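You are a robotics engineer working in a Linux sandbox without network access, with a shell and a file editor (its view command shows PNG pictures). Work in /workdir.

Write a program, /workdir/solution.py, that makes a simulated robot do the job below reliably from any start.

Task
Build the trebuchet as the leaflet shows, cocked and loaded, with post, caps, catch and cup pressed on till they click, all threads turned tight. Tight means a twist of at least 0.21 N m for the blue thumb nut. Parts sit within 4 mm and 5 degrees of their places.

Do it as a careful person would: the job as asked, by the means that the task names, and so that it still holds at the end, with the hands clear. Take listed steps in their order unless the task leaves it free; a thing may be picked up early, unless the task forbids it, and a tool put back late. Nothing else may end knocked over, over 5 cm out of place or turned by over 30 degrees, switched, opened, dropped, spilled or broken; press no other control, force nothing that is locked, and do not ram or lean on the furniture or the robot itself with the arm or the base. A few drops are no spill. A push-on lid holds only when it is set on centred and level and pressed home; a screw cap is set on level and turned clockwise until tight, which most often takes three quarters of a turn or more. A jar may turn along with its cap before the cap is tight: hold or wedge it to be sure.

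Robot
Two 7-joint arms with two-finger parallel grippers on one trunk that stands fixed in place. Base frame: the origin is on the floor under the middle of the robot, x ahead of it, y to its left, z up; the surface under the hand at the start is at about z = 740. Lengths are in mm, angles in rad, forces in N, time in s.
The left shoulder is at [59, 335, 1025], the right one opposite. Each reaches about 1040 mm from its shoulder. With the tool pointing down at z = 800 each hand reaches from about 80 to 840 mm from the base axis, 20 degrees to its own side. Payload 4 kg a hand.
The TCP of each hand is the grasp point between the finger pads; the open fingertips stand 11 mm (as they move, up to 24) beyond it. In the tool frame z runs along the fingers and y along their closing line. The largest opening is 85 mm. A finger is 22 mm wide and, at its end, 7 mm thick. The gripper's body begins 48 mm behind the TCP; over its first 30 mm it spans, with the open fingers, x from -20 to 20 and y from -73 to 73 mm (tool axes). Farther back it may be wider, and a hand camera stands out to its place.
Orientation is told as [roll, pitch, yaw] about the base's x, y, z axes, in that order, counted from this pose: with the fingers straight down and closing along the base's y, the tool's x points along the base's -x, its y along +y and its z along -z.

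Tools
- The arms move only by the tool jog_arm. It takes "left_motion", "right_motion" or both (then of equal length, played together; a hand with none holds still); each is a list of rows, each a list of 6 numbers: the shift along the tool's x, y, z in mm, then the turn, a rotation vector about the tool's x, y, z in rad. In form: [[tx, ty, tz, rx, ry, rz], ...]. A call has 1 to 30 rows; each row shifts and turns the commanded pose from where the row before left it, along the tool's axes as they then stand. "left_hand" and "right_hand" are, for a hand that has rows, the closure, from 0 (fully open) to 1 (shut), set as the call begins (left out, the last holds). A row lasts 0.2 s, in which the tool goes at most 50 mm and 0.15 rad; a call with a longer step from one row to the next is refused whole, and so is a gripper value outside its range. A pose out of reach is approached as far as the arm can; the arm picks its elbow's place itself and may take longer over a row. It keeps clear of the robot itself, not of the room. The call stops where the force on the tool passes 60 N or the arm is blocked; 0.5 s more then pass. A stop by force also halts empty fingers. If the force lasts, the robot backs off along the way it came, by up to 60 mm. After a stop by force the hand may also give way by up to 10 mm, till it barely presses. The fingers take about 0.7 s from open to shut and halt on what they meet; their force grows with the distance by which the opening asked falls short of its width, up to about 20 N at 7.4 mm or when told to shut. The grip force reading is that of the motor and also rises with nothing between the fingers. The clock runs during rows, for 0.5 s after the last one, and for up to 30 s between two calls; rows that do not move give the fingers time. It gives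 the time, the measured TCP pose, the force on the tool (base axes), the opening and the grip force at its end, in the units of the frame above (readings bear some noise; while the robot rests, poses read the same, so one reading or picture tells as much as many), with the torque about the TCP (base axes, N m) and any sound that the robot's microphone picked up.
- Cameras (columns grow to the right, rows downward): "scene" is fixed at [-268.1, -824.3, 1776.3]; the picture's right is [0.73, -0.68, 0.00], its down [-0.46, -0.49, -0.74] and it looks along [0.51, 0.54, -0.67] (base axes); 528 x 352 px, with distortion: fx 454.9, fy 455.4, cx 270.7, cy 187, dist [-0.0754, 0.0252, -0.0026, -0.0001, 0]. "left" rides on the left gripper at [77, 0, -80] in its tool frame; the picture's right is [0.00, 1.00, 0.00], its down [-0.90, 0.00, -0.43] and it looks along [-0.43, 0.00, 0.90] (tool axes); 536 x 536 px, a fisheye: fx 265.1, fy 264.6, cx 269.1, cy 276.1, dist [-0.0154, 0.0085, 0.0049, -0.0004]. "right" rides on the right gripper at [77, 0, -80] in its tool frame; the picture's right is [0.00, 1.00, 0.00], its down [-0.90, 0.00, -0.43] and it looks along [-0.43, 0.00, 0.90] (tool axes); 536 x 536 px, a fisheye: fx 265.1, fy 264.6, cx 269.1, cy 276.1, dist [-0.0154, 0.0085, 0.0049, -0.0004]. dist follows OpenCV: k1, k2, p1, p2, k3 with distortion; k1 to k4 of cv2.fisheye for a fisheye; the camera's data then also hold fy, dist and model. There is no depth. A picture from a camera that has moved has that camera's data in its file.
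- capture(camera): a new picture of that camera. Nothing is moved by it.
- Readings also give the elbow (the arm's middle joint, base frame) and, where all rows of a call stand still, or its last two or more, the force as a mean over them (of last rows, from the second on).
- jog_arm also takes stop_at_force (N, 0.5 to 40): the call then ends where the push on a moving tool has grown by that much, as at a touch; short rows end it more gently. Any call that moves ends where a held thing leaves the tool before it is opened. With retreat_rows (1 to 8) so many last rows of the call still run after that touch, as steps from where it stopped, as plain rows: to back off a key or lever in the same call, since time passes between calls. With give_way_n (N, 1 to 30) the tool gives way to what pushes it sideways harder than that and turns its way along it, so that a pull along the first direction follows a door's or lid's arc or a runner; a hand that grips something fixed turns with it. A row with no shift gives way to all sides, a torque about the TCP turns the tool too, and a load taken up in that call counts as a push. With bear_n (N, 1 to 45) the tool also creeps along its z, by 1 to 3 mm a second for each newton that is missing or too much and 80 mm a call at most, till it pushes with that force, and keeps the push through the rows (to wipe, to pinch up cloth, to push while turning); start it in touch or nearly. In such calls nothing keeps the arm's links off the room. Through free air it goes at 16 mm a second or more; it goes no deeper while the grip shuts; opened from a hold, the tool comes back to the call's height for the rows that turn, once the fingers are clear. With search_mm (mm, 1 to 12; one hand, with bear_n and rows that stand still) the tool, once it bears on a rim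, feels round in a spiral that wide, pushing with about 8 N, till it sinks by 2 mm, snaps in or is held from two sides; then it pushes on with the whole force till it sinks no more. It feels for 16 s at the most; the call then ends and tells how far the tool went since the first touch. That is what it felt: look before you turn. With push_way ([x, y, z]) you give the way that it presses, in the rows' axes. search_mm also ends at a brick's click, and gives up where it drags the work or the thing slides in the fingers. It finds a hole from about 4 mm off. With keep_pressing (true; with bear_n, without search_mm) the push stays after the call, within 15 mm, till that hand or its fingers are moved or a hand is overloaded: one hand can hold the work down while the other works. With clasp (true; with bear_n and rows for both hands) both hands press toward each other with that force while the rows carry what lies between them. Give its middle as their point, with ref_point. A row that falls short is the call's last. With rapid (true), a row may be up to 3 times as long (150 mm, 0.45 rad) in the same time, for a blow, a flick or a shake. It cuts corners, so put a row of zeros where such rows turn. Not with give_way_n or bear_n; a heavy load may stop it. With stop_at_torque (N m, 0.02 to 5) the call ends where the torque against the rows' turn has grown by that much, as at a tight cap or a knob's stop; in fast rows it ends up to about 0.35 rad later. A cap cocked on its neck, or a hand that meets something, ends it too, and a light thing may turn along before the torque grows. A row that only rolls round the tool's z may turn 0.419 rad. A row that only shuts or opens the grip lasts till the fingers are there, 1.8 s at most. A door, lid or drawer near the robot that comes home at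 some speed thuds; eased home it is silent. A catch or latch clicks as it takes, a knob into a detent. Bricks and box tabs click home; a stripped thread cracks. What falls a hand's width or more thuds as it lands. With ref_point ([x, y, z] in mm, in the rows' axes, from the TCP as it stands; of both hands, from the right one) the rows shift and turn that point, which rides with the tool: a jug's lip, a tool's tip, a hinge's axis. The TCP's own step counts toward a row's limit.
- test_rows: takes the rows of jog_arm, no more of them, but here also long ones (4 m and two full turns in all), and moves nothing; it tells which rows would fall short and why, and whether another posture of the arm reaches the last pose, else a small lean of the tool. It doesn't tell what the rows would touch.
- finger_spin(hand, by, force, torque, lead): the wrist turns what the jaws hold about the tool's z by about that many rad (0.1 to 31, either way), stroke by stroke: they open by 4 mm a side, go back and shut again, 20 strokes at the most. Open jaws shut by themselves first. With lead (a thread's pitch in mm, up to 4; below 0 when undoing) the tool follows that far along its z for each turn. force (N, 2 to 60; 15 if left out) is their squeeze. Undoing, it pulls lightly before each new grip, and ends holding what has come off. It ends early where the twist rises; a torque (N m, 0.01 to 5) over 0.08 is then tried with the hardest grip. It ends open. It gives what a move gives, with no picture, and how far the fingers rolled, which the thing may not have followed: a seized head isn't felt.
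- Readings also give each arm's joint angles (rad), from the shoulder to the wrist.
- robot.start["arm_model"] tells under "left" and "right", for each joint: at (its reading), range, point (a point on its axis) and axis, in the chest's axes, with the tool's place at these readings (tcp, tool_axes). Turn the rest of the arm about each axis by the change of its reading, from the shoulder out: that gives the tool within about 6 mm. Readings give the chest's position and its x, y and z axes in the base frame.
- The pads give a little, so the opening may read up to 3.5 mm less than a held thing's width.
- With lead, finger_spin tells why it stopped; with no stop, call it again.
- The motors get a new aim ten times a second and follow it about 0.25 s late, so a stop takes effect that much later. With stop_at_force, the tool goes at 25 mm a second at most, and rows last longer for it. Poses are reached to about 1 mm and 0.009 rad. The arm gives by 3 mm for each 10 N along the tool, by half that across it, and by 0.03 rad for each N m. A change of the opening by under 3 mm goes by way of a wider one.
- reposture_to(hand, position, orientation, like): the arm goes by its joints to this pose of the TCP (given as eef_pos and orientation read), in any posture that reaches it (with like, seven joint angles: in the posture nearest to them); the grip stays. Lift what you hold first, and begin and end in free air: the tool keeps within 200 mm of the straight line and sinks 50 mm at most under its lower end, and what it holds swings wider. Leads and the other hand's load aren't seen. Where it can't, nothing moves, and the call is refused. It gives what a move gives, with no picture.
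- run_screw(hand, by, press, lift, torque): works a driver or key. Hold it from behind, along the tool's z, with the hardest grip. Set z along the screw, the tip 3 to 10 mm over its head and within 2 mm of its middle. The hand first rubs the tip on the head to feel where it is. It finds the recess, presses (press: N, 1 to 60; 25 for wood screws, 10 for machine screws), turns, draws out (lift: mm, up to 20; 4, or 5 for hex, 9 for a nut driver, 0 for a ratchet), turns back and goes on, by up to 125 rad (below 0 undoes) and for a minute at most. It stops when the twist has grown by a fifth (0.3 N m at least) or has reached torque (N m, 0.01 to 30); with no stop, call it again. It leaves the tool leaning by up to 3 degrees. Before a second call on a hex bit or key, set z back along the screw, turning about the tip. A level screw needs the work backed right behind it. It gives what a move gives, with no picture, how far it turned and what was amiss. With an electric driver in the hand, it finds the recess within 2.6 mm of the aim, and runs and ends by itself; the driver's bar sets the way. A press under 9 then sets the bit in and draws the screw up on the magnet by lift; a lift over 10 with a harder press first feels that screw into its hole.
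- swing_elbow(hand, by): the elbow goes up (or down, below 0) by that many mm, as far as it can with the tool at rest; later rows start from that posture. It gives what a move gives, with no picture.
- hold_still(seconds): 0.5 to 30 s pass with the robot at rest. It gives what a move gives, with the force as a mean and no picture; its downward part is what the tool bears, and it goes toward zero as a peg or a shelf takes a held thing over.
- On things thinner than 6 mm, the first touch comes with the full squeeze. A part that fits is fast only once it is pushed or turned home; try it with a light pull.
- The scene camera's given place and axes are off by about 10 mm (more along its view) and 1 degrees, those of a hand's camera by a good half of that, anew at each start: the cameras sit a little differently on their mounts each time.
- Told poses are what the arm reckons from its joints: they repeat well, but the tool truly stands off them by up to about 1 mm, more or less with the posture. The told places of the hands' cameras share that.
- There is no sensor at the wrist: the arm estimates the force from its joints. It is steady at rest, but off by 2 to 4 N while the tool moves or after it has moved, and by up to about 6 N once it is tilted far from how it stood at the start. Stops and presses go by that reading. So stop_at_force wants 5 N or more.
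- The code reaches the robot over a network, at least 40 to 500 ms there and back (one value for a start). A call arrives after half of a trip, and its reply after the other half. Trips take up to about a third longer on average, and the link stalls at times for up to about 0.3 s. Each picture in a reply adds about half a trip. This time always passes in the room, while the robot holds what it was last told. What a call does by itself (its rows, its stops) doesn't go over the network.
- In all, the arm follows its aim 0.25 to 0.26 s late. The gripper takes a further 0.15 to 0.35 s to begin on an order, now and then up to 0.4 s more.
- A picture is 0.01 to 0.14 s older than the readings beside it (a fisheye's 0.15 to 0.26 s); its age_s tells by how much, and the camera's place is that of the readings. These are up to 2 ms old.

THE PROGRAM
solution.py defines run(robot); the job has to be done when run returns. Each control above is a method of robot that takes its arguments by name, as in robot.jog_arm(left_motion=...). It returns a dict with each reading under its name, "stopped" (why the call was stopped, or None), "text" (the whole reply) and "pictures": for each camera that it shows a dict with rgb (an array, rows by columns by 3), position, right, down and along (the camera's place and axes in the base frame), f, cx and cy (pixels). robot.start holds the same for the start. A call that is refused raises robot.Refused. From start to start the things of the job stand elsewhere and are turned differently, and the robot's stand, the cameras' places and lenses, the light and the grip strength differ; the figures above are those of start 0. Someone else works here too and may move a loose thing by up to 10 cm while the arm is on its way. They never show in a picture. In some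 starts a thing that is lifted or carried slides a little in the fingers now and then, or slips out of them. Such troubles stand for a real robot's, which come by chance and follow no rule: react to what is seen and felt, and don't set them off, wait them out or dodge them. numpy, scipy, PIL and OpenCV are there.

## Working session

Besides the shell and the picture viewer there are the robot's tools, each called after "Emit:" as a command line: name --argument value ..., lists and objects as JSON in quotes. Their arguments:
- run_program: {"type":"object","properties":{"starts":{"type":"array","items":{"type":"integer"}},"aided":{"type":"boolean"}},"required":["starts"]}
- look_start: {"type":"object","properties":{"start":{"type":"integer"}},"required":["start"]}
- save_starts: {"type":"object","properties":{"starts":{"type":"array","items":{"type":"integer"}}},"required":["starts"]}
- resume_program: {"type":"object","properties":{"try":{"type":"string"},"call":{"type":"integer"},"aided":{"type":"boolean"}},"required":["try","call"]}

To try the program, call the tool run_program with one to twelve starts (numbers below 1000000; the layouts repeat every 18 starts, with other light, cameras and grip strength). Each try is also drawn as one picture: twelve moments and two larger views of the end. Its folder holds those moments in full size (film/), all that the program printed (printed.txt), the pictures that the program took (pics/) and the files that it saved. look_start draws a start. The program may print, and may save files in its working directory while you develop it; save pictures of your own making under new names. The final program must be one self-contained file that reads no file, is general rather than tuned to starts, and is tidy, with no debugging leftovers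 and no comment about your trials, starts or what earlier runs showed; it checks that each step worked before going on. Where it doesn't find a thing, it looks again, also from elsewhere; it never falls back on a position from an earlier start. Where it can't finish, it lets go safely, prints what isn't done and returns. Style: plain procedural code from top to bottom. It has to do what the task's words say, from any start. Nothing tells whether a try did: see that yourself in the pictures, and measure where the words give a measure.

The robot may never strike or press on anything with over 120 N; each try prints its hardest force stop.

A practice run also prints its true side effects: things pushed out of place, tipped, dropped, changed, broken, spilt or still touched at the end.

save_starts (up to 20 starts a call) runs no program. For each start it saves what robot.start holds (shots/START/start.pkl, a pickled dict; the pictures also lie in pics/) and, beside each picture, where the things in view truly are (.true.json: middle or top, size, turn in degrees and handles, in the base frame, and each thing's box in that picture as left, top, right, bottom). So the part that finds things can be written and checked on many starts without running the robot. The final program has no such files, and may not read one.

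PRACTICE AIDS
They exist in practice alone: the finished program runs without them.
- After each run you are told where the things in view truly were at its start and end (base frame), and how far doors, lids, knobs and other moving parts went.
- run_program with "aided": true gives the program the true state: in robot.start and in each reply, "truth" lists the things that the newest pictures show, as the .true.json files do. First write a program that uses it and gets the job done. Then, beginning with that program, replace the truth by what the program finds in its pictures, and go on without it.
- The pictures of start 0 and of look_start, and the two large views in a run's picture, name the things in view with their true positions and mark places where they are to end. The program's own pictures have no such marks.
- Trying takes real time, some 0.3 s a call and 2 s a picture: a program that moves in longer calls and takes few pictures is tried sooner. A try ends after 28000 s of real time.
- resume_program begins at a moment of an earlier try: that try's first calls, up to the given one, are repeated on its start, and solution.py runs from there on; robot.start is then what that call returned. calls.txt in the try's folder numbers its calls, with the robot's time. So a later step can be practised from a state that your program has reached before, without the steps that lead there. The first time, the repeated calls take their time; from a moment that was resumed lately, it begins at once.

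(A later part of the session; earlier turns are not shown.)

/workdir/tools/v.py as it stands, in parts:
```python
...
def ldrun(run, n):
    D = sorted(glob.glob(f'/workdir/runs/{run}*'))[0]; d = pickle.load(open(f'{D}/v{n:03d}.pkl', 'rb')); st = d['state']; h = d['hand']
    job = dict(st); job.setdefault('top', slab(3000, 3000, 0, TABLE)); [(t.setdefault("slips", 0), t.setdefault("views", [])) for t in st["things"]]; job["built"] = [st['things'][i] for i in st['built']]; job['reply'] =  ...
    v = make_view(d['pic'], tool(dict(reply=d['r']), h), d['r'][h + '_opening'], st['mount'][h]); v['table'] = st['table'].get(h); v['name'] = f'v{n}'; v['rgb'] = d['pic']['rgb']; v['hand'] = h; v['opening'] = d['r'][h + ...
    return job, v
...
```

Emit:
run_program --starts '[148,149,150,151,152,153,154,155,156,157,158,159]' --aided true

```text
start 148: the program ran to its end; ended at 1575 s after 591 calls; force stops 0; side effects: none; picture: runs/040_start148/film.png
truly, at the start (base frame, mm): trebuchet base middle [519.0, -87.0, 759.0], turned -89.0 degrees; ballast block middle [398.0, -313.0, 755.0], turned 58.0 degrees; ballast block middle [427.0, -406.0, 755.0], turned -124.0 degrees; tower frame middle [593.0, 265.0, 830.0], turned -99.0 degrees; tower frame middle [662.0, 253.0, 830.0], turned -99.0 degrees; cross tie middle [465.0, 150.0, 744.0], turned -135.0 degrees; cross tie middle [416.0, 301.0, 744.0], turned -113.0 degrees; throwing arm middle [656.0, -78.0, 779.0], turned -90.0 degrees; counterweight disc middle [735.0, -436.0, 744.0], turned -140.0 degrees; counterweight disc middle [537.0, -528.0, 744.0], turned 53.0 degrees; counterweight disc middle [363.0, -235.0, 744.0], turned 37.0 degrees; contest ball middle [518.0, -359.0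, 766.0], turned -137.0 degrees; bearing cap middle [399.0, -61.0, 747.0], turned 169.0 degrees; bearing cap middle [472.0, 412.0, 747.0], turned 130.0 degrees; catch post middle [419.0, 75.0, 817.0], turned 136.0 degrees; arm catch middle [390.0, -137.0, 754.0], turned -133.0 degrees
truly, at the end (base frame, mm): trebuchet base middle [519.0, -86.0, 759.0], turned -89.0 degrees; ballast block middle [517.0, 61.0, 770.0], turned 91.0 degrees; ballast block middle [521.0, -233.0, 770.0], turned -89.0 degrees; tower frame middle [553.0, -35.0, 835.0], turned -89.0 degrees; tower frame middle [483.0, -36.0, 835.0], turned -89.0 degrees; cross tie middle [430.0, -6.0, 744.0], turned 93.0 degrees; cross tie middle [518.0, 15.0, 789.0], turned -179.0 degrees; throwing arm middle [656.0, -78.0, 779.0], turned -90.0 degrees; counterweight disc middle [735.0, -436.0, 744.0], turned -140.0 degrees; counterweight disc middle [537.0, -528.0, 744.0], turned 53.0 degrees; counterweight disc middle [363.0, -235.0, 744.0], turned 37.0 degrees; contest ball middle [518.0, -359.0, 766.0], turned -137.0 degrees; bearing cap middle [399.0, -61.0, 747.0], turned 169.0 degrees; bearing cap middle [472.0, 412.0, 747.0], turned 130.0 degrees; catch post middle [419.0, 75.0, 817.0], turned 136.0 degrees; arm catch middle [390.0, -137.0, 754.0], turned -133.0 degrees
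Not done: tie, post, arm, catch, cap, cap, disc, disc, disc, nut, cup, ball
real 1987 cpu 262 sim 1574.9 looks 107

start 149: the program ran to its end; ended at 2535 s after 1155 calls; force stops 0; side effects: tb weight2 was dropped, not set down; tb weight0 was dropped, not set down; picture: runs/040_start149/film.png
truly, at the start (base frame, mm): trebuchet base middle [592.0, -106.0, 759.0], turned -92.0 degrees; ballast block middle [547.0, -512.0, 755.0], turned -109.0 degrees; ballast block middle [476.0, -142.0, 755.0], turned -29.0 degrees; tower frame middle [658.0, 220.0, 830.0], turned -87.0 degrees; tower frame middle [728.0, 224.0, 830.0], turned -87.0 degrees; cross tie middle [556.0, 376.0, 744.0], turned -3.0 degrees; cross tie middle [519.0, 142.0, 744.0], turned -145.0 degrees; throwing arm middle [735.0, -113.0, 779.0], turned -92.0 degrees; counterweight disc middle [787.0, -506.0, 744.0], turned 150.0 degrees; counterweight disc middle [468.0, -489.0, 744.0], turned 77.0 degrees; counterweight disc middle [728.0, -331.0, 744.0], turned 108.0 degrees; contest ball middle [676.0, -470.0, 766.0], turned 147.0 degrees; bearing cap middle [440.0, -3.0, 747.0], turned 73.0 degrees; bearing cap middle [805.0, 160.0, 747.0], turned -131.0 degrees; catch post middle [690.0, 248.0, 827.0], turned 35.0 degrees; arm catch middle [511.0, 207.0, 754.0], turned 115.0 degrees
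truly, at the end (base frame, mm): trebuchet base middle [592.0, -106.0, 759.0], turned -92.0 degrees; ballast block middle [596.0, 40.0, 770.0], turned -92.0 degrees; ballast block middle [587.0, -253.0, 770.0], turned -92.0 degrees; tower frame middle [628.0, -57.0, 835.0], turned -92.0 degrees; tower frame middle [558.0, -55.0, 835.0], turned -92.0 degrees; cross tie middle [595.0, -6.0, 789.0], turned 179.0 degrees; cross tie middle [592.0, -107.0, 789.0], turned -2.0 degrees; throwing arm middle [596.0, -27.0, 843.0], turned 88.0 degrees; counterweight disc middle [574.0, 146.0, 744.0], turned -96.0 degrees; counterweight disc middle [592.0, -108.0, 798.0], turned 88.0 degrees; counterweight disc middle [611.0, 174.0, 744.0], turned -91.0 degrees; contest ball middle [676.0, -470.0, 766.0], turned 147.0 degrees; bearing cap middle [628.0, -57.0, 913.0], turned -91.0 degrees; bearing cap middle [558.0, -55.0, 913.0], turned -91.0 degrees; catch post middle [589.0, -201.0, 832.0], turned 89.0 degrees; arm catch middle [507.0, 330.0, 750.0], turned -105.0 degrees
Not done: disc, disc, disc, nut, cup, ball
real 3230 cpu 363 sim 2535.1 looks 231

start 150: the program ran to its end; ended at 1723 s after 871 calls; force stops 0; side effects: none; picture: runs/040_start150/film.png
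truly, at the start (base frame, mm): trebuchet base middle [645.0, 59.0, 759.0], turned -89.0 degrees; ballast block middle [625.0, -168.0, 755.0], turned 28.0 degrees; ballast block middle [545.0, -211.0, 755.0], turned -176.0 degrees; tower frame middle [708.0, 379.0, 830.0], turned -94.0 degrees; tower frame middle [778.0, 374.0, 830.0], turned -94.0 degrees; cross tie middle [511.0, 275.0, 744.0], turned -123.0 degrees; cross tie middle [510.0, -20.0, 744.0], turned 136.0 degrees; throwing arm middle [778.0, 74.0, 779.0], turned -91.0 degrees; counterweight disc middle [821.0, -139.0, 744.0], turned -45.0 degrees; counterweight disc middle [506.0, -113.0, 744.0], turned 131.0 degrees; counterweight disc middle [621.0, -308.0, 744.0], turned -37.0 degrees; contest ball middle [747.0, -184.0, 766.0], turned -79.0 degrees; bearing cap middle [697.0, 488.0, 747.0], turned 168.0 degrees; bearing cap middle [497.0, 466.0, 747.0], turned 167.0 degrees; catch post middle [537.0, 157.0, 817.0], turned -159.0 degrees; arm catch middle [597.0, 362.0, 754.0], turned 17.0 degrees
truly, at the end (base frame, mm): trebuchet base middle [645.0, 59.0, 759.0], turned -89.0 degrees; ballast block middle [642.0, 206.0, 770.0], turned 92.0 degrees; ballast block middle [648.0, -87.0, 770.0], turned -89.0 degrees; tower frame middle [609.0, 109.0, 835.0], turned -89.0 degrees; tower frame middle [679.0, 110.0, 835.0], turned -89.0 degrees; cross tie middle [643.0, 161.0, 789.0], turned 1.0 degrees; cross tie middle [645.0, 59.0, 789.0], turned 1.0 degrees; throwing arm middle [646.0, 45.0, 928.0], turned -89.0 degrees; counterweight disc middle [684.0, 3.0, 759.0], turned -60.0 degrees; counterweight disc middle [643.0, 175.0, 917.0], turned 15.0 degrees; counterweight disc middle [643.0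, 174.0, 926.0], turned -120.0 degrees; contest ball middle [747.0, -184.0, 766.0], turned -79.0 degrees; bearing cap middle [609.0, 109.0, 913.0], turned -89.0 degrees; bearing cap middle [679.0, 110.0, 913.0], turned -88.0 degrees; catch post middle [647.0, -35.0, 832.0], turned 91.0 degrees; arm catch middle [647.0, -35.0, 914.0], turned 91.0 degrees
Not done: disc, nut, cup, ball
real 2348 cpu 294 sim 1723.4 looks 197

start 151: the program ran to its end; ended at 1964 s after 743 calls; force stops 0; side effects: none; picture: runs/040_start151/film.png
truly, at the start (base frame, mm): trebuchet base middle [589.0, -103.0, 759.0], turned -94.0 degrees; ballast block middle [493.0, -392.0, 755.0], turned -15.0 degrees; ballast block middle [595.0, -333.0, 755.0], turned 11.0 degrees; tower frame middle [683.0, 255.0, 830.0], turned -100.0 degrees; tower frame middle [752.0, 243.0, 830.0], turned -100.0 degrees; cross tie middle [480.0, 153.0, 744.0], turned 153.0 degrees; cross tie middle [481.0, 27.0, 744.0], turned 84.0 degrees; throwing arm middle [749.0, -78.0, 779.0], turned -89.0 degrees; counterweight disc middle [773.0, -434.0, 744.0], turned -74.0 degrees; counterweight disc middle [454.0, -494.0, 744.0], turned -79.0 degrees; counterweight disc middle [465.0, -134.0, 744.0], turned -174.0 degrees; contest ball middle [555.0, -501.0, 766.0], turned -142.0 degrees; bearing cap middle [573.0, 244.0, 747.0], turned 64.0 degrees; bearing cap middle [629.0, 415.0, 747.0], turned -136.0 degrees; catch post middle [493.0, 223.0, 817.0], turned -43.0 degrees; arm catch middle [568.0, 179.0, 754.0], turned -90.0 degrees
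truly, at the end (base frame, mm): trebuchet base middle [590.0, -103.0, 759.0], turned -94.0 degrees; ballast block middle [579.0, -249.0, 770.0], turned 86.0 degrees; ballast block middle [600.0, 43.0, 770.0], turned 86.0 degrees; tower frame middle [628.0, -56.0, 835.0], turned -94.0 degrees; tower frame middle [558.0, -51.0, 835.0], turned -94.0 degrees; cross tie middle [589.0, -104.0, 789.0], turned -4.0 degrees; cross tie middle [597.0, -2.0, 789.0], turned 176.0 degrees; throwing arm middle [589.0, -118.0, 928.0], turned -94.0 degrees; counterweight disc middle [597.0, 12.0, 935.0], turned -17.0 degrees; counterweight disc middle [597.0, 12.0, 926.0], turned 112.0 degrees; counterweight disc middle [598.0, 12.0, 917.0], turned 63.0 degrees; contest ball middle [580.0, -253.0, 954.0], turned 34.0 degrees; bearing cap middle [628.0, -56.0, 913.0], turned -94.0 degrees; bearing cap middle [558.0, -51.0, 913.0], turned -94.0 degrees; catch post middle [583.0, -198.0, 832.0], turned 87.0 degrees; arm catch middle [583.0, -198.0, 914.0], turned -94.0 degrees
The trebuchet is built.
real 2593 cpu 179 sim 1963.8 looks 137

start 152: the program ran to its end; ended at 1833 s after 708 calls; force stops 0; side effects: none; picture: runs/040_start152/film.png
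truly, at the start (base frame, mm): trebuchet base middle [571.0, 73.0, 759.0], turned -90.0 degrees; ballast block middle [725.0, -155.0, 755.0], turned -17.0 degrees; ballast block middle [379.0, -8.0, 755.0], turned -170.0 degrees; tower frame middle [607.0, 375.0, 830.0], turned -90.0 degrees; tower frame middle [677.0, 375.0, 830.0], turned -90.0 degrees; cross tie middle [539.0, 415.0, 744.0], turned -99.0 degrees; cross tie middle [430.0, 233.0, 744.0], turned 11.0 degrees; throwing arm middle [710.0, 40.0, 779.0], turned -87.0 degrees; counterweight disc middle [419.0, 70.0, 744.0], turned -111.0 degrees; counterweight disc middle [503.0, -161.0, 744.0], turned 8.0 degrees; counterweight disc middle [401.0, -373.0, 744.0], turned -141.0 degrees; contest ball middle [518.0, -379.0, 766.0], turned 163.0 degrees; bearing cap middle [663.0, 500.0, 747.0], turned -78.0 degrees; bearing cap middle [429.0, 137.0, 747.0], turned -87.0 degrees; catch post middle [429.0, 377.0, 817.0], turned -153.0 degrees; arm catch middle [410.0, 309.0, 754.0], turned -163.0 degrees
truly, at the end (base frame, mm): trebuchet base middle [571.0, 74.0, 759.0], turned -90.0 degrees; ballast block middle [572.0, 221.0, 770.0], turned -89.0 degrees; ballast block middle [570.0, -73.0, 770.0], turned 90.0 degrees; tower frame middle [536.0, 123.0, 835.0], turned -90.0 degrees; tower frame middle [606.0, 123.0, 835.0], turned -90.0 degrees; cross tie middle [571.0, 73.0, 789.0], turned 0.0 degrees; throwing arm middle [572.0, 58.0, 928.0], turned -90.0 degrees; counterweight disc middle [572.0, 188.0, 935.0], turned -73.0 degrees; contest ball middle [571.0, -77.0, 954.0], turned -18.0 degrees; bearing cap middle [606.0, 123.0, 913.0], turned -90.0 degrees; bearing cap middle [536.0, 123.0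, 913.0], turned 90.0 degrees; catch post middle [571.0, -21.0, 832.0], turned 90.0 degrees; arm catch middle [571.0, -21.0, 914.0], turned -90.0 degrees; blue thumb nut middle [572.0, 188.0, 947.0], turned -46.0 degrees; throwing cup middle [571.0, -77.0, 924.0], turned 127.0 degrees; red plug middle [398.0, -525.0, 746.0], turned -90.0 degrees
The trebuchet is built.
real 2567 cpu 202 sim 1832.9 looks 138

start 153: the program ran to its end; ended at 1293 s after 559 calls; force stops 0; side effects: none; picture: runs/040_start153/film.png
truly, at the start (base frame, mm): trebuchet base middle [507.0, -140.0, 759.0], turned -89.0 degrees; ballast block middle [456.0, -448.0, 755.0], turned 169.0 degrees; ballast block middle [393.0, -258.0, 755.0], turned 179.0 degrees; tower frame middle [561.0, 174.0, 830.0], turned -88.0 degrees; tower frame middle [631.0, 176.0, 830.0], turned -88.0 degrees; cross tie middle [466.0, 309.0, 744.0], turned -85.0 degrees; cross tie middle [359.0, 41.0, 744.0], turned -122.0 degrees; throwing arm middle [652.0, -103.0, 779.0], turned -90.0 degrees; counterweight disc middle [620.0, -302.0, 744.0], turned -80.0 degrees; counterweight disc middle [414.0, -380.0, 744.0], turned -170.0 degrees; counterweight disc middle [499.0, -538.0, 744.0], turned -33.0 degrees; contest ball middle [383.0, -128.0, 766.0], turned 86.0 degrees; bearing cap middle [429.0, 62.0, 747.0], turned 167.0 degrees; bearing cap middle [730.0, 217.0, 747.0], turned 102.0 degrees; catch post middle [645.0, 303.0, 817.0], turned -121.0 degrees; arm catch middle [417.0, 140.0, 754.0], turned -148.0 degrees
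truly, at the end (base frame, mm): trebuchet base middle [507.0, -140.0, 759.0], turned -89.0 degrees; ballast block middle [510.0, -287.0, 770.0], turned 91.0 degrees; ballast block middle [505.0, 6.0, 770.0], turned 91.0 degrees; tower frame middle [472.0, -91.0, 835.0], turned -89.0 degrees; tower frame middle [542.0, -90.0, 835.0], turned -89.0 degrees; cross tie middle [508.0, -141.0, 789.0], turned 1.0 degrees; cross tie middle [506.0, -40.0, 789.0], turned -179.0 degrees; throwing arm middle [508.0, -156.0, 928.0], turned -89.0 degrees; counterweight disc middle [506.0, -26.0, 926.0], turned 11.0 degrees; counterweight disc middle [505.0, -26.0, 917.0], turned 25.0 degrees; counterweight disc middle [506.0, -26.0, 935.0], turned -179.0 degrees; contest ball middle [511.0, -291.0, 954.0], turned -3.0 degrees; bearing cap middle [542.0, -90.0, 913.0], turned 91.0 degrees; bearing cap middle [472.0, -91.0, 913.0], turned 91.0 degrees; catch post middle [509.0, -235.0, 832.0], turned 92.0 degrees; arm catch middle [509.0, -235.0, 914.0], turned 91.0 degrees
The trebuchet is built.
real 1982 cpu 133 sim 1293.3 looks 109

start 154: the program ran to its end; ended at 1503 s after 674 calls; force stops 0; side effects: none; picture: runs/040_start154/film.png
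truly, at the start (base frame, mm): trebuchet base middle [566.0, -73.0, 759.0], turned -92.0 degrees; ballast block middle [769.0, -446.0, 755.0], turned -105.0 degrees; ballast block middle [525.0, -306.0, 755.0], turned -86.0 degrees; tower frame middle [588.0, 259.0, 830.0], turned -87.0 degrees; tower frame middle [658.0, 262.0, 830.0], turned -87.0 degrees; cross tie middle [496.0, 171.0, 744.0], turned 116.0 degrees; cross tie middle [428.0, 138.0, 744.0], turned -95.0 degrees; throwing arm middle [702.0, -53.0, 779.0], turned -90.0 degrees; counterweight disc middle [415.0, -68.0, 744.0], turned -61.0 degrees; counterweight disc middle [486.0, -394.0, 744.0], turned -51.0 degrees; counterweight disc middle [710.0, -236.0, 744.0], turned -103.0 degrees; contest ball middle [634.0, -463.0, 766.0], turned -177.0 degrees; bearing cap middle [734.0, 359.0, 747.0], turned 122.0 degrees; bearing cap middle [521.0, 413.0, 747.0], turned -157.0 degrees; catch post middle [722.0, 181.0, 817.0], turned 27.0 degrees; arm catch middle [454.0, 2.0, 754.0], turned -28.0 degrees
truly, at the end (base frame, mm): trebuchet base middle [566.0, -73.0, 759.0], turned -92.0 degrees; ballast block middle [572.0, 74.0, 770.0], turned -91.0 degrees; ballast block middle [559.0, -219.0, 770.0], turned 87.0 degrees; tower frame middle [533.0, -21.0, 835.0], turned -92.0 degrees; tower frame middle [603.0, -24.0, 835.0], turned -93.0 degrees; cross tie middle [570.0, 28.0, 789.0], turned 177.0 degrees; cross tie middle [566.0, -74.0, 789.0], turned 178.0 degrees; throwing arm middle [565.0, -88.0, 928.0], turned -92.0 degrees; counterweight disc middle [570.0, 42.0, 917.0], turned 177.0 degrees; counterweight disc middle [570.0, 42.0, 926.0], turned 7.0 degrees; counterweight disc middle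 [570.0, 41.0, 935.0], turned -154.0 degrees; contest ball middle [559.0, -223.0, 954.0], turned -22.0 degrees; bearing cap middle [533.0, -21.0, 913.0], turned -92.0 degrees; bearing cap middle [603.0, -24.0, 913.0], turned -93.0 degrees; catch post middle [562.0, -167.0, 832.0], turned 88.0 degrees; arm catch middle [562.0, -167.0, 914.0], turned -92.0 degrees
The trebuchet is built.
real 2183 cpu 166 sim 1502.6 looks 133

start 155: the program ran to its end; ended at 1618 s after 671 calls; force stops 0; side effects: none; picture: runs/040_start155/film.png
truly, at the start (base frame, mm): trebuchet base middle [507.0, 0.0, 759.0], turned -90.0 degrees; ballast block middle [437.0, -358.0, 755.0], turned 118.0 degrees; ballast block middle [346.0, -18.0, 755.0], turned 1.0 degrees; tower frame middle [554.0, 344.0, 830.0], turned -90.0 degrees; tower frame middle [624.0, 344.0, 830.0], turned -90.0 degrees; cross tie middle [408.0, 268.0, 744.0], turned 166.0 degrees; cross tie middle [440.0, 352.0, 744.0], turned 87.0 degrees; throwing arm middle [637.0, 77.0, 778.0], turned 91.0 degrees; counterweight disc middle [539.0, -413.0, 744.0], turned 105.0 degrees; counterweight disc middle [542.0, -232.0, 744.0], turned -7.0 degrees; counterweight disc middle [626.0, -158.0, 744.0], turned -123.0 degrees; contest ball middle [699.0, -266.0, 766.0], turned -156.0 degrees; bearing cap middle [392.0, 77.0, 747.0], turned 163.0 degrees; bearing cap middle [731.0, 299.0, 747.0], turned 3.0 degrees; catch post middle [362.0, 124.0, 817.0], turned -3.0 degrees; arm catch middle [367.0, 346.0, 754.0], turned -152.0 degrees
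truly, at the end (base frame, mm): trebuchet base middle [507.0, 0.0, 759.0], turned -90.0 degrees; ballast block middle [508.0, 147.0, 770.0], turned 90.0 degrees; ballast block middle [507.0, -147.0, 770.0], turned 90.0 degrees; tower frame middle [542.0, 50.0, 835.0], turned -90.0 degrees; tower frame middle [472.0, 50.0, 835.0], turned -90.0 degrees; cross tie middle [507.0, 100.0, 789.0], turned 180.0 degrees; cross tie middle [507.0, -1.0, 789.0], turned 180.0 degrees; throwing arm middle [508.0, -16.0, 928.0], turned -90.0 degrees; counterweight disc middle [507.0, 114.0, 917.0], turned -61.0 degrees; counterweight disc middle [508.0, 115.0, 935.0], turned -64.0 degrees; counterweight disc middle [508.0, 114.0, 926.0], turned 14.0 degrees; contest ball middle [508.0, -151.0, 954.0], turned 22.0 degrees; bearing cap middle [472.0, 50.0, 913.0], turned -90.0 degrees; bearing cap middle [542.0, 50.0, 913.0], turned -90.0 degrees; catch post middle [507.0, -95.0, 832.0], turned -90.0 degrees; arm catch middle [507.0, -95.0, 914.0], turned -90.0 degrees
The trebuchet is built.
real 2338 cpu 178 sim 1618.3 looks 128

start 156: the program ran to its end; ended at 1675 s after 743 calls; force stops 0; side effects: none; picture: runs/040_start156/film.png
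truly, at the start (base frame, mm): trebuchet base middle [520.0, -41.0, 759.0], turned -91.0 degrees; ballast block middle [435.0, -426.0, 755.0], turned -84.0 degrees; ballast block middle [700.0, -390.0, 755.0], turned -150.0 degrees; tower frame middle [525.0, 323.0, 830.0], turned -91.0 degrees; tower frame middle [595.0, 322.0, 830.0], turned -91.0 degrees; cross tie middle [426.0, 293.0, 744.0], turned 38.0 degrees; cross tie middle [392.0, 205.0, 744.0], turned -136.0 degrees; throwing arm middle [656.0, -66.0, 779.0], turned -89.0 degrees; counterweight disc middle [523.0, -405.0, 744.0], turned 99.0 degrees; counterweight disc middle [587.0, -456.0, 744.0], turned 71.0 degrees; counterweight disc middle [456.0, -302.0, 744.0], turned -118.0 degrees; contest ball middle [396.0, -147.0, 766.0], turned -47.0 degrees; bearing cap middle [409.0, 125.0, 747.0], turned 119.0 degrees; bearing cap middle [732.0, 295.0, 747.0], turned 109.0 degrees; catch post middle [427.0, 356.0, 817.0], turned -118.0 degrees; arm catch middle [385.0, -26.0, 754.0], turned 148.0 degrees
truly, at the end (base frame, mm): trebuchet base middle [520.0, -41.0, 759.0], turned -91.0 degrees; ballast block middle [523.0, 105.0, 770.0], turned -91.0 degrees; ballast block middle [518.0, -188.0, 770.0], turned -91.0 degrees; tower frame middle [556.0, 8.0, 835.0], turned -91.0 degrees; tower frame middle [485.0, 10.0, 835.0], turned -91.0 degrees; cross tie middle [520.0, -43.0, 789.0], turned 178.0 degrees; cross tie middle [522.0, 60.0, 789.0], turned 179.0 degrees; throwing arm middle [521.0, -57.0, 928.0], turned -91.0 degrees; counterweight disc middle [523.0, 73.0, 917.0], turned -67.0 degrees; counterweight disc middle [523.0, 73.0, 926.0], turned -96.0 degrees; counterweight disc middle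 [523.0, 73.0, 935.0], turned -143.0 degrees; contest ball middle [518.0, -191.0, 954.0], turned -139.0 degrees; bearing cap middle [485.0, 10.0, 913.0], turned -91.0 degrees; bearing cap middle [556.0, 8.0, 913.0], turned 89.0 degrees; catch post middle [518.0, -136.0, 832.0], turned -91.0 degrees; arm catch middle [518.0, -136.0, 914.0], turned 89.0 degrees
The trebuchet is built.
real 2410 cpu 184 sim 1674.7 looks 139

start 157: the program ran to its end; ended at 1619 s after 690 calls; force stops 0; side effects: none; picture: runs/040_start157/film.png
truly, at the start (base frame, mm): trebuchet base middle [566.0, 16.0, 759.0], turned -92.0 degrees; ballast block middle [390.0, -342.0, 755.0], turned -45.0 degrees; ballast block middle [455.0, 6.0, 755.0], turned 164.0 degrees; tower frame middle [605.0, 332.0, 830.0], turned -90.0 degrees; tower frame middle [675.0, 333.0, 830.0], turned -90.0 degrees; cross tie middle [478.0, 396.0, 744.0], turned 53.0 degrees; cross tie middle [433.0, 250.0, 744.0], turned -29.0 degrees; throwing arm middle [706.0, 39.0, 779.0], turned 88.0 degrees; counterweight disc middle [403.0, -202.0, 744.0], turned 154.0 degrees; counterweight disc middle [478.0, -393.0, 744.0], turned -25.0 degrees; counterweight disc middle [449.0, -73.0, 744.0], turned -15.0 degrees; contest ball middle [488.0, -231.0, 766.0], turned 92.0 degrees; bearing cap middle [795.0, 279.0, 747.0], turned -172.0 degrees; bearing cap middle [520.0, 254.0, 747.0], turned 45.0 degrees; catch post middle [754.0, 239.0, 817.0], turned 102.0 degrees; arm catch middle [397.0, 26.0, 754.0], turned -104.0 degrees
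truly, at the end (base frame, mm): trebuchet base middle [566.0, 16.0, 759.0], turned -92.0 degrees; ballast block middle [561.0, -131.0, 770.0], turned 88.0 degrees; ballast block middle [572.0, 162.0, 770.0], turned -92.0 degrees; tower frame middle [533.0, 67.0, 835.0], turned -92.0 degrees; tower frame middle [603.0, 64.0, 835.0], turned -92.0 degrees; cross tie middle [569.0, 117.0, 789.0], turned 177.0 degrees; cross tie middle [566.0, 15.0, 789.0], turned 177.0 degrees; throwing arm middle [565.0, 1.0, 928.0], turned -92.0 degrees; counterweight disc middle [571.0, 131.0, 917.0], turned 32.0 degrees; counterweight disc middle [644.0, 32.0, 753.0], turned -33.0 degrees; counterweight disc middle [519.0, 48.0, 774.0], turned 89.0 degrees; contest ball middle [488.0, -231.0, 766.0], turned 92.0 degrees; bearing cap middle [533.0, 67.0, 913.0], turned 88.0 degrees; bearing cap middle [603.0, 64.0, 913.0], turned 88.0 degrees; catch post middle [562.0, -79.0, 832.0], turned 88.0 degrees; arm catch middle [562.0, -79.0, 914.0], turned 87.0 degrees
Not done: disc, disc, nut, cup, ball
real 2108 cpu 305 sim 1618.9 looks 151

start 158: the program ran to its end; ended at 1055 s after 436 calls; force stops 0; side effects: none; picture: runs/040_start158/film.png
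truly, at the start (base frame, mm): trebuchet base middle [616.0, 11.0, 759.0], turned -89.0 degrees; ballast block middle [595.0, -212.0, 755.0], turned 127.0 degrees; ballast block middle [482.0, -242.0, 755.0], turned 0.0 degrees; tower frame middle [576.0, 361.0, 830.0], turned -82.0 degrees; tower frame middle [646.0, 371.0, 830.0], turned -82.0 degrees; cross tie middle [690.0, 514.0, 744.0], turned -24.0 degrees; cross tie middle [480.0, 338.0, 744.0], turned 56.0 degrees; throwing arm middle [752.0, 47.0, 779.0], turned -90.0 degrees; counterweight disc middle [754.0, -161.0, 744.0], turned 72.0 degrees; counterweight disc middle [744.0, -350.0, 744.0], turned -134.0 degrees; counterweight disc middle [504.0, 56.0, 744.0], turned 19.0 degrees; contest ball middle [747.0, -259.0, 766.0], turned 162.0 degrees; bearing cap middle [495.0, 165.0, 747.0], turned 153.0 degrees; bearing cap middle [870.0, 412.0, 747.0], turned 159.0 degrees; catch post middle [467.0, 112.0, 817.0], turned -124.0 degrees; arm catch middle [734.0, 348.0, 754.0], turned -114.0 degrees
truly, at the end (base frame, mm): trebuchet base middle [616.0, 11.0, 759.0], turned -89.0 degrees; ballast block middle [615.0, 158.0, 770.0], turned 91.0 degrees; ballast block middle [617.0, -136.0, 770.0], turned 91.0 degrees; tower frame middle [650.0, 61.0, 835.0], turned -90.0 degrees; tower frame middle [580.0, 60.0, 835.0], turned -89.0 degrees; cross tie middle [615.0, 112.0, 789.0], turned 1.0 degrees; cross tie middle [690.0, -24.0, 744.0], turned -89.0 degrees; throwing arm middle [752.0, 47.0, 779.0], turned -90.0 degrees; counterweight disc middle [754.0, -161.0, 744.0], turned 72.0 degrees; counterweight disc middle [744.0, -350.0, 744.0], turned -134.0 degrees; counterweight disc middle [504.0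, 56.0, 744.0], turned 19.0 degrees; contest ball middle [747.0, -259.0, 766.0], turned 162.0 degrees; bearing cap middle [495.0, 165.0, 747.0], turned 153.0 degrees; bearing cap middle [870.0, 412.0, 747.0], turned 159.0 degrees; catch post middle [467.0, 112.0, 817.0], turned -124.0 degrees; arm catch middle [734.0, 348.0, 754.0], turned -114.0 degrees
Not done: tie, post, arm, catch, cap, cap, disc, disc, disc, nut, cup, ball
real 1557 cpu 288 sim 1055.3 looks 108

start 159: the program ran to its end; ended at 1746 s after 726 calls; force stops 0; side effects: none; picture: runs/040_start159/film.png
truly, at the start (base frame, mm): trebuchet base middle [611.0, -82.0, 759.0], turned -89.0 degrees; ballast block middle [797.0, -451.0, 755.0], turned 173.0 degrees; ballast block middle [519.0, -444.0, 755.0], turned -152.0 degrees; tower frame middle [591.0, 278.0, 830.0], turned -80.0 degrees; tower frame middle [660.0, 290.0, 830.0], turned -80.0 degrees; cross tie middle [502.0, 381.0, 744.0], turned 109.0 degrees; cross tie middle [483.0, 107.0, 744.0], turned 121.0 degrees; throwing arm middle [747.0, -45.0, 779.0], turned -88.0 degrees; counterweight disc middle [772.0, -293.0, 744.0], turned 143.0 degrees; counterweight disc middle [590.0, -328.0, 744.0], turned -131.0 degrees; counterweight disc middle [666.0, -303.0, 744.0], turned 13.0 degrees; contest ball middle [508.0, -298.0, 766.0], turned -93.0 degrees; bearing cap middle [439.0, 345.0, 747.0], turned 179.0 degrees; bearing cap middle [461.0, 191.0, 747.0], turned -105.0 degrees; catch post middle [623.0, 124.0, 817.0], turned 85.0 degrees; arm catch middle [440.0, 262.0, 754.0], turned 145.0 degrees
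truly, at the end (base frame, mm): trebuchet base middle [611.0, -82.0, 759.0], turned -89.0 degrees; ballast block middle [609.0, 65.0, 770.0], turned -89.0 degrees; ballast block middle [613.0, -229.0, 770.0], turned 91.0 degrees; tower frame middle [645.0, -32.0, 835.0], turned 91.0 degrees; tower frame middle [575.0, -32.0, 835.0], turned -89.0 degrees; cross tie middle [609.0, 19.0, 789.0], turned 1.0 degrees; cross tie middle [610.0, -83.0, 789.0], turned 1.0 degrees; throwing arm middle [611.0, -97.0, 928.0], turned -89.0 degrees; counterweight disc middle [608.0, 32.0, 926.0], turned -81.0 degrees; counterweight disc middle [608.0, 32.0, 935.0], turned 161.0 degrees; counterweight disc middle [608.0, 32.0, 917.0], turned 46.0 degrees; contest ball middle [614.0, -232.0, 954.0], turned 87.0 degrees; bearing cap middle [575.0, -32.0, 913.0], turned 91.0 degrees; bearing cap middle [645.0, -32.0, 913.0], turned 91.0 degrees; catch post middle [612.0, -177.0, 832.0], turned 91.0 degrees; arm catch middle [612.0, -177.0, 914.0], turned 91.0 degrees
The trebuchet is built.
real 2446 cpu 192 sim 1745.9 looks 136
```

```bash
cd /workdir; for s in 148 158 150 157; do echo "== $s"; grep -E "DROPTEST|DRAG|TRUTH|TAKE|NOT TAKEN|BACK_OFF|  > " runs/040_start$s/log.txt | awk '/DROPTEST/{f=1} f' | grep -v snap | cut -c1-140 | awk '{k=$4} k!="DRAG"||k!=p{print} {p=k}' | tail -12; done; grep -c "DRAG" runs/040_*/log.txt | tr '\n' ' '
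```

```text
== 148
[1255s c473 v86] DRAG None
[1348s c505 v92]    > reposture_to {'hand': 'right', 'position': [330, -450, 1060], 'orientation': [0, 0, -0.7], 'like': [-0.4, 0.1, 0, 1.8,
[1366s c510 v92] DRAG None
[1441s c540 v98] TAKE tie right cost18.9 w14.0 tips[-20.8   0.   -0.7] [408.1 -43.6 768.4] y80 t43.8 RELAY [420.  272.  749.2] y45 t0.0
[1459s c544 v99]   NOT TAKEN 25.9 
[1459s c544 v99] TAKE tie left cost9.2 w14.0 tips[0.  0.  3.3] [405.9  -6.  768.5] y-88 t5.3 
[1492s c558 v101]   NOT TAKEN 25.9 
[1502s c562 v101]    > reposture_to {'hand': 'left', 'position': [330, 450, 1060], 'orientation': [0, 0, 0.7], 'like': [-0.4, 0.1, 0, 1.8, 0
[1519s c571 v104] TAKE tie right cost40.6 w14.0 tips[-20.8   0.   -0.7] [420.2 -44.1 767.4] y88 t45.1 RELAY [420.  272.  749.2] y45 t0.0
[1536s c575 v105]   NOT TAKEN 25.9 
[1536s c575 v105] TAKE tie left cost17.8 w14.0 tips[0.  0.  6.1] [417.3  -6.6 770.1] y-87 t13.4 
[1568s c589 v107]   NOT TAKEN 25.9 
== 158
[386s c163 v36] DROPTEST tie [44.3 79.1  0. ] from 94
[388s c164 v36]    > jog_arm {'left_hand': 0.7417840375586855} heard: thud
[452s c193 v42] DRAG None
== 150
[1015s c479 v102] TAKE cap left cost4.1 w34.5 tips[0.  0.  1.9] [496.7 466.1 765.2] y-103 t0.0 
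[1051s c499 v106] TAKE cap left cost3.5 w34.5 tips[0.  0.  1.9] [696.6 488.  765.2] y-102 t0.0 
[1085s c519 v110] TAKE disc left cost2.4 w39.5 tips[0.  0.  1.8] [ 506.2 -112.8  764.6] y180 t0.0 
[1128s c540 v114] TAKE disc right cost4.9 w39.5 tips[-5.2  0.   7.5] [ 621.3 -313.6  767.2] y90 t30.0 
[1141s c543 v114]    > reposture_to {'hand': 'left', 'position': [330, 450, 1060], 'orientation': [0, 0, 0.7], 'like': [-0.4, 0.1, 0, 1.8, 0
[1158s c553 v116]    > jog_arm {} stopped in row 8 (right hand): the held thing left the tool; the commanded pose is now the measured one
[1162s c556 v116]   NOT TAKEN 51.1 
[1162s c556 v116] TAKE disc right cost5.0 w39.5 tips[-5.2  0.   7.5] [ 817.7 -144.2  767.2] y60 t30.0 
[1184s c567 v118] DROPTEST disc [58.1 37.8 15. ] from 151
[1185s c568 v118]    > jog_arm {'right_hand': 0.4424882629107981} heard: thud
[1214s c584 v121] TAKE disc right cost8.2 w39.5 tips[-5.2  0.   1.5] [ 622.6 -314.   767.2] y-76 t30.0 
[1286s c617 v128] DRAG None
== 157
[961s c430 v83] TAKE disc left cost11.6 w39.5 tips[-4.2  0.   8.7] [496.8  29.5 791.2] y-179 t32.4 RELAY [432. 140. 740.] y75 t0.0
[979s c434 v84]   NOT TAKEN 51.3 
[979s c434 v84] DRAG None
[1004s c445 v87] TAKE disc right cost11.6 w39.5 tips[-4.2  0.   8.7] [496.7  28.5 792.2] y180 t33.0 RELAY [408.  56. 740.] y-75 t0.0
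[1024s c449 v88]   NOT TAKEN 51.3 
[1050s c461 v91] TAKE disc right cost10.7 w39.5 tips[-5.2  0.   7.5] [493.1  28.4 786.9] y175 t48.1 RELAY [408.  56. 740.] y-75 t0.0
[1068s c463 v91]    > reposture_to {'hand': 'left', 'position': [330, 450, 1060], 'orientation': [0, 0, 0.7], 'like': [-0.4, 0.1, 0, 1.8, 0,
[1086s c472 v93]    > jog_arm {'right_hand': 1.0} stopped in row 1 (right hand): the held thing left the tool; the commanded pose is now the
[1092s c476 v93]   NOT TAKEN 51.7 
[1092s c476 v93] TAKE disc left cost15.6 w39.5 tips[-5.2  0.   7.5] [491.4  27.3 788.5] y-179 t44.2 RELAY [432. 140. 740.] y75 t0.0
[1131s c491 v97]   NOT TAKEN 85.3 
[1131s c491 v97] DRAG None
runs/040_start148/log.txt:18 runs/040_start149/log.txt:1 runs/040_start150/log.txt:24 runs/040_start151/log.txt:0 runs/040_start152/log.txt:5 runs/040_start153/log.txt:0 runs/040_start154/log.txt:1 runs/040_start155/log.txt:3 runs/040_start156/log.txt:2 runs/040_start157/log.txt:20 runs/040_start158/log.txt:22 runs/040_start159/log.txt:2 
```

```bash
cd /workdir && awk '/TAKE catch/{f=1} f' runs/040_start149/log.txt | grep -v "  judge\|inhand" | cut -c1-150 | head -48
```

```text
[754s c350 v69] TAKE catch right cost2.3 w5.6 tips[ 0.   1.  18.1] [505.6 205.1 781.7] y25 t15.0 
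[764s c355 v70]   down free [-0.5 -0.  -0.5] r0.5 F [ 0.2 -0.5  0.3]
[770s c360 v71]   taken 5.9 [-0.6  0.  -0.1]
[778s c362 v71] DROPTEST catch [-54.6 -73.3   0. ] from 44
[804s c379 v74] SEEK None
[804s c379 v74] TAKE catch right cost4.3 w5.6 tips[ 0.  -0.7 20.9] [518.9 -51.8 797.3] y178 t30.0 
[815s c384 v75]   down free [ 0.1  0.5 -0.4] r0.2 F [-0.1 -1.2 -0.7]
[822s c389 v76]   taken 5.9 [0.1 0.  0.4]
[832s c394 v77]   down TOUCH [ 0.  -0.1 17.2] r0.2 F [ 0.6 -2.1  1.1]
[833s c395 v77]   press 8 {} [ 0.3  0.3 -0.2] F [-1.7 -2.6  8.8]
[835s c396 v77]   press 13 {} [ 0.2  0.2 -0.1] F [-2.9 -2.4 13.3]
[840s c401 v78]   down TOUCH [ 0.2  0.1 16.7] r0.4 F [-1.5 -1.   1.1]
[842s c402 v78]   press 8 {} [ 0.5  0.1 -0.4] F [-2.  -0.2  7.7]
[859s c403 v78]    > jog_arm {'bear_n': 8, 'search_mm': 3} the right tool went since the first touch: [0.2, 2.8, -0.5]
[859s c403 v78]   press 8 {'search_mm': 3} [ 0.1  2.8 -0.5] F [-1.  -5.9  7.9]
[860s c404 v78]   press 13 {} [0.4 0.8 0.1] F [-2.  -5.8 12.8]
[866s c409 v79]   down TOUCH [ 0.7  0.4 17.3] r0.1 F [ 1.6 -0.6  1.3]
[867s c410 v79]   press 8 {} [ 0.3  0.1 -0.7] F [ 0.8 -0.3  8.3]
[884s c411 v79]    > jog_arm {'bear_n': 8, 'search_mm': 3} the right tool went since the first touch: [-0.4, 0.7, -0.9]
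[884s c411 v79]   press 8 {'search_mm': 3} [-0.2  0.9 -0.7] F [ 0.7 -6.2  9.2]
[886s c412 v79]   press 13 {} [ 0.2  0.9 -0.1] F [-0.1 -5.  13.5]
[891s c417 v80]   down TOUCH [ 1.3  0.1 16.3] r0.4 F [ 0.7 -1.5  0.3]
[893s c418 v80]   press 8 {} [ 0.1  0.2 -0.1] F [ 1.  -1.7  8.6]
[910s c419 v80]    > jog_arm {'bear_n': 8, 'search_mm': 3} the right tool went since the first touch: [1.2, 2.2, -0.1]
[910s c419 v80]   press 8 {'search_mm': 3} [ 1.1  2.2 -0.4] F [-2.9 -3.2  9.8]
[911s c420 v80]   press 13 {} [-0.1  0.4 -0.1] F [-3.5 -3.8 12.8]
[912s c421 v80] PUT False
[922s c426 v81]   down TOUCH [ -0.1  -0.6 136. ] r0.5 F [ 0.  -1.6 -0.3]
[924s c427 v81]   press 8 {} [ 0.1  0.4 -2.6] F [ 0.3 -2.4  4.8]
[935s c435 v83]   down TOUCH [ -0.2   0.5 141.5] r0.5 F [ 0.3 -1.5  2. ]
[936s c436 v83]   press 8 {} [-0.5  0.2 -8.4] F [-0.4 -1.6 -0.5]
[938s c437 v83]    > jog_arm {'right_hand': 0.8403755868544601} heard: thud
[958s c450 v86] SEEK_BASE None
[958s c450 v86] TAKE catch right cost2.2 w5.6 tips[ 0.   6.  16.5] [520.3 -51.8 929.3] y180 t0.0 
[991s c465 v90] SEEK None
[991s c465 v90]   NOT TAKEN 85.2 
[991s c465 v90] TAKE catch left cost16.4 w37.5 tips[-1.5  0.   7.4] [499.9 -78.4 777.2] y-155 t14.5 RELAY [ 470.3 -136.   751.2] y180 t90.0
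[1022s c472 v91]   down free [-0.5 -0.1 -1.2] r0.3 F [ 0.5 -1.9 -1.1]
[1029s c477 v92]   taken 37.5 [1.2 0.  1.1]
[1042s c483 v93]   down free [ 0.7 -0.6  0.5] r0.2 F [-0.5  0.5  3.9]
[1046s c486 v93] TAKE catch left cost10.8 w37.5 tips[2.1 0.  9.5] [ 444.5 -136.   770.1] y180 t45.0 RELAY [ 456. -172.  740.] y90 t0.0
[1064s c493 v94]   down free [-0.4 -0.3  1.1] r0.3 F [ 2.8 -2.3 -1.7]
[1072s c498 v95]   taken 37.5 [-0.3  0.  -1. ]
[1083s c503 v96]   down TOUCH [ 0.4 -0.8 -0.2] r0.2 F [ 1.4 -1.4  0.9]
[1087s c506 v96] TAKE catch right cost1.7 w5.6 tips[ 0.   0.  16.5] [ 456.  -172.   780.9] y-0 t0.0 
[1100s c509 v96]    > reposture_to {'hand': 'left', 'position': [330, 450, 1060], 'orientation': [0, 0, 0.7], 'like': [-0.4, 0.1, 0, 1.8, 0, 1.3, 2.8]
[1112s c514 v97]   down free [-0.1  0.1  0.3] r0.5 F [-0.4 -0.2 -0.1]
[1118s c519 v98]   taken 5.9 [-0.2  0.  -0.3]
```

```bash
cd /workdir && awk '/TAKE post/{f=1} f' runs/040_start149/log.txt | cut -c1-150 | awk '/TAKE catch/{c++} c<2' | tail -22 | head -14; grep -E "c39[0-9] |c400" runs/040_start149/log.txt | grep inhand | cut -c1-150; awk '/\[1118s/{f=1} f' runs/040_start149/log.txt | grep -v "  judge" | cut -c1-140 | head -32; python3 - <<'EOF'
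exec(open('/workdir/tools/v.py').read())
ims=[]
for n in (76,77,99):
    job,v=ldrun('040_start149',n); ims.append(cv2.resize(v['rgb'][130:450,108:428,::-1],(480,480),interpolation=cv2.INTER_CUBIC)); print(n,[(t['name'],t['centre'],t['yaw'],t['tilt']) for t in job['truth'] if t['name'] in('arm catch','throwing arm','catch post')])
cv2.imwrite('/workdir/tmp/a.png',np.hstack(ims))
EOF
```

```text
[706s c322 v64]   down free [0.6 0.5 0.2] r0.3 F [ 2.4 -1.3  4.3]
[707s c323 v64]    > jog_arm {'bear_n': 8} heard: snap
[707s c323 v64]   press 8 {} [ 0.5 -0.4 -0.8] F [ 2.1 -0.6  6.1]
[712s c328 v65]   judge post 1 1 q0.75 [ 588.2 -201.6  755.2] y89 t0.1 err[-0.7 -0.4  0.4]
[712s c328 v65] IS_SEATED True
[712s c328 v65] TAKE arm right cost1.8 w16.2 tips[-22.1   0.   -3.1] [734.8 -98.5 773.1] y88 t15.0 
[726s c333 v66]   judge arm 1 1 q0.75 [ 735.1 -114.2  753.1] y-92 t0.4 err[ 0.2 -0.9  1.2]
[731s c335 v66]   down free [ 0.2 -0.1 -0.1] r0.4 F [-0.7 -0.4  0.7]
[737s c340 v67]   taken 16.1 [-0.4  0.   0.2]
[743s c343 v68]   inhand s0.76 [0.  0.3 0.5] [0.3 0.1 0.1] err[ 0.8 -0.1  0.3]
[743s c343 v68]   base [ 1.3 -1. ] err[-0.8 -1.5  2.1]
[749s c345 v68]   down TOUCH [0.7 0.6 0.7] r0.2 F [ 0.1 -0.9  1.4]
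[754s c350 v69]   judge arm 1 1 q0.79 [ 591.2 -122.7  900.3] y-92 t0.1 err[ 0.1 -0.6 -0.5]
[754s c350 v69] IS_SEATED True
[828s c392 v77]   inhand s0.64 [ 3.2 -0.5  5. ] [ 0.   0.1 -0.1] err[-0.4 -1.   1.1] tilt31
[837s c399 v78]   inhand s0.55 [3.  1.9 6. ] [ 3.9 -0.5  1.2] err[ 1.2 -0.5  0.6] tilt31
[1118s c519 v98]   taken 5.9 [-0.2  0.  -0.3]
[1124s c522 v99]   inhand s0.59 [ 0.3 -0.4  4.3] [-2.6  0.1 -1.4] err[-0.1 -1.8 -4.5]
[1129s c524 v99]   down TOUCH [ 0.2 -0.9 -2.8] r0.2 F [ 0.5 -2.2  0.5]
[1130s c525 v99]   press 8 {} [ 0.2  0.1 -0.9] F [-0.9 -3.6  6.5]
[1132s c526 v99]    > jog_arm {'bear_n': 13} heard: snap
[1132s c526 v99]   press 13 {} [-0.2 -0.3 -0.9] F [-2.5 -4.1 12.4]
[1133s c527 v99]    > jog_arm {'right_hand': 0.8403755868544601} heard: pop
[1137s c531 v100] IS_SEATED True
[1137s c531 v100] TAKE cap right cost3.5 w34.5 tips[0.  0.  1.9] [439.2  -3.3 765.2] y162 t0.0 
[1151s c536 v101]   down free [-0.2 -0.2 -0.5] r0.3 F [ 1.  -1.4  0.5]
[1157s c541 v102]   taken 34.4 [-0.1  0.   0.1]
[1165s c544 v103]   inhand s0.89 [-0.   0.  -0.5] [-0.3  0.2  0.3] err[ 0.3 -1.   0.9]
[1170s c546 v103]    > jog_arm {'stop_at_force': 6} heard: snap
[1170s c546 v103]   down free [ 0.2 -0.1  0.7] r0.3 F [ 0.4 -0.4  4.3]
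[1174s c551 v104]   seat [ 0.8  1.8 -0. ]
[1174s c551 v104] IS_SEATED True
[1174s c551 v104] TAKE cap left cost5.0 w34.5 tips[0.  6.8 5.1] [804.7 158.7 767.6] y-41 t15.0 
[1193s c557 v105]   down free [-0.4 -0.4  0.5] r0.2 F [ 2.4 -1.2  0.3]
[1199s c562 v106]   taken 34.4 [ 0.3  0.  -1.3]
[1206s c565 v107]   inhand s0.93 [-0.1  0.1  0.1] [-0.  -0.2 -0.2] err[-1.3 -0.1 -0. ]
[1206s c565 v107]   base [-1.8  1.8] err[-2.1  0.2  2.1]
[1210s c567 v107]    > jog_arm {'stop_at_force': 6} heard: snap
[1210s c567 v107]   down free [ 0.5 -0.4 -0.2] r0.4 F [ 0.8 -1.5  4. ]
[1215s c572 v108] IS_SEATED True
[1215s c572 v108] TAKE disc right cost2.6 w39.5 tips[0.  0.  1.8] [ 726.4 -332.   764.5] y150 t0.0 
[1234s c578 v109]   down free [-0.2  0.3 -0.4] r0.1 F [-0.7  0.2  0.2]
[1240s c583 v110]   taken 38.8 [0.7 0.  0.2]
[1246s c584 v110] DROPTEST disc [ 36.3 -39.5  15. ] from 158
[1247s c585 v110]    > jog_arm {'right_hand': 0.4424882629107981} heard: thud
[1274s c601 v113] SEEK None
[1274s c601 v113] TAKE disc right cost2.6 w39.5 tips[0.  0.  1.8] [ 466.3 -489.7  764.6] y-105 t0.0 
[1297s c608 v114]   down free [ 0.3  0.1 -0.8] r0.2 F [ 1.2 -0.3 -0.3]
76 [('throwing arm', [591.0, -122.0, 928.0], -92.0, 0), ('catch post', [589.0, -201.0, 832.0], 89.0, 0), ('arm catch', [525.0, -50.0, 762.0], 88.0, 31)]
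77 [('throwing arm', [592.0, -121.0, 928.0], -92.0, 0), ('catch post', [589.0, -201.0, 832.0], 89.0, 0), ('arm catch', [587.0, -203.0, 941.0], 88.0, 31)]
99 [('throwing arm', [589.0, -122.0, 931.0], -92.0, 9), ('catch post', [589.0, -201.0, 832.0], 89.0, 0), ('arm catch', [589.0, -201.0, 949.0], 89.0, 0)]
```

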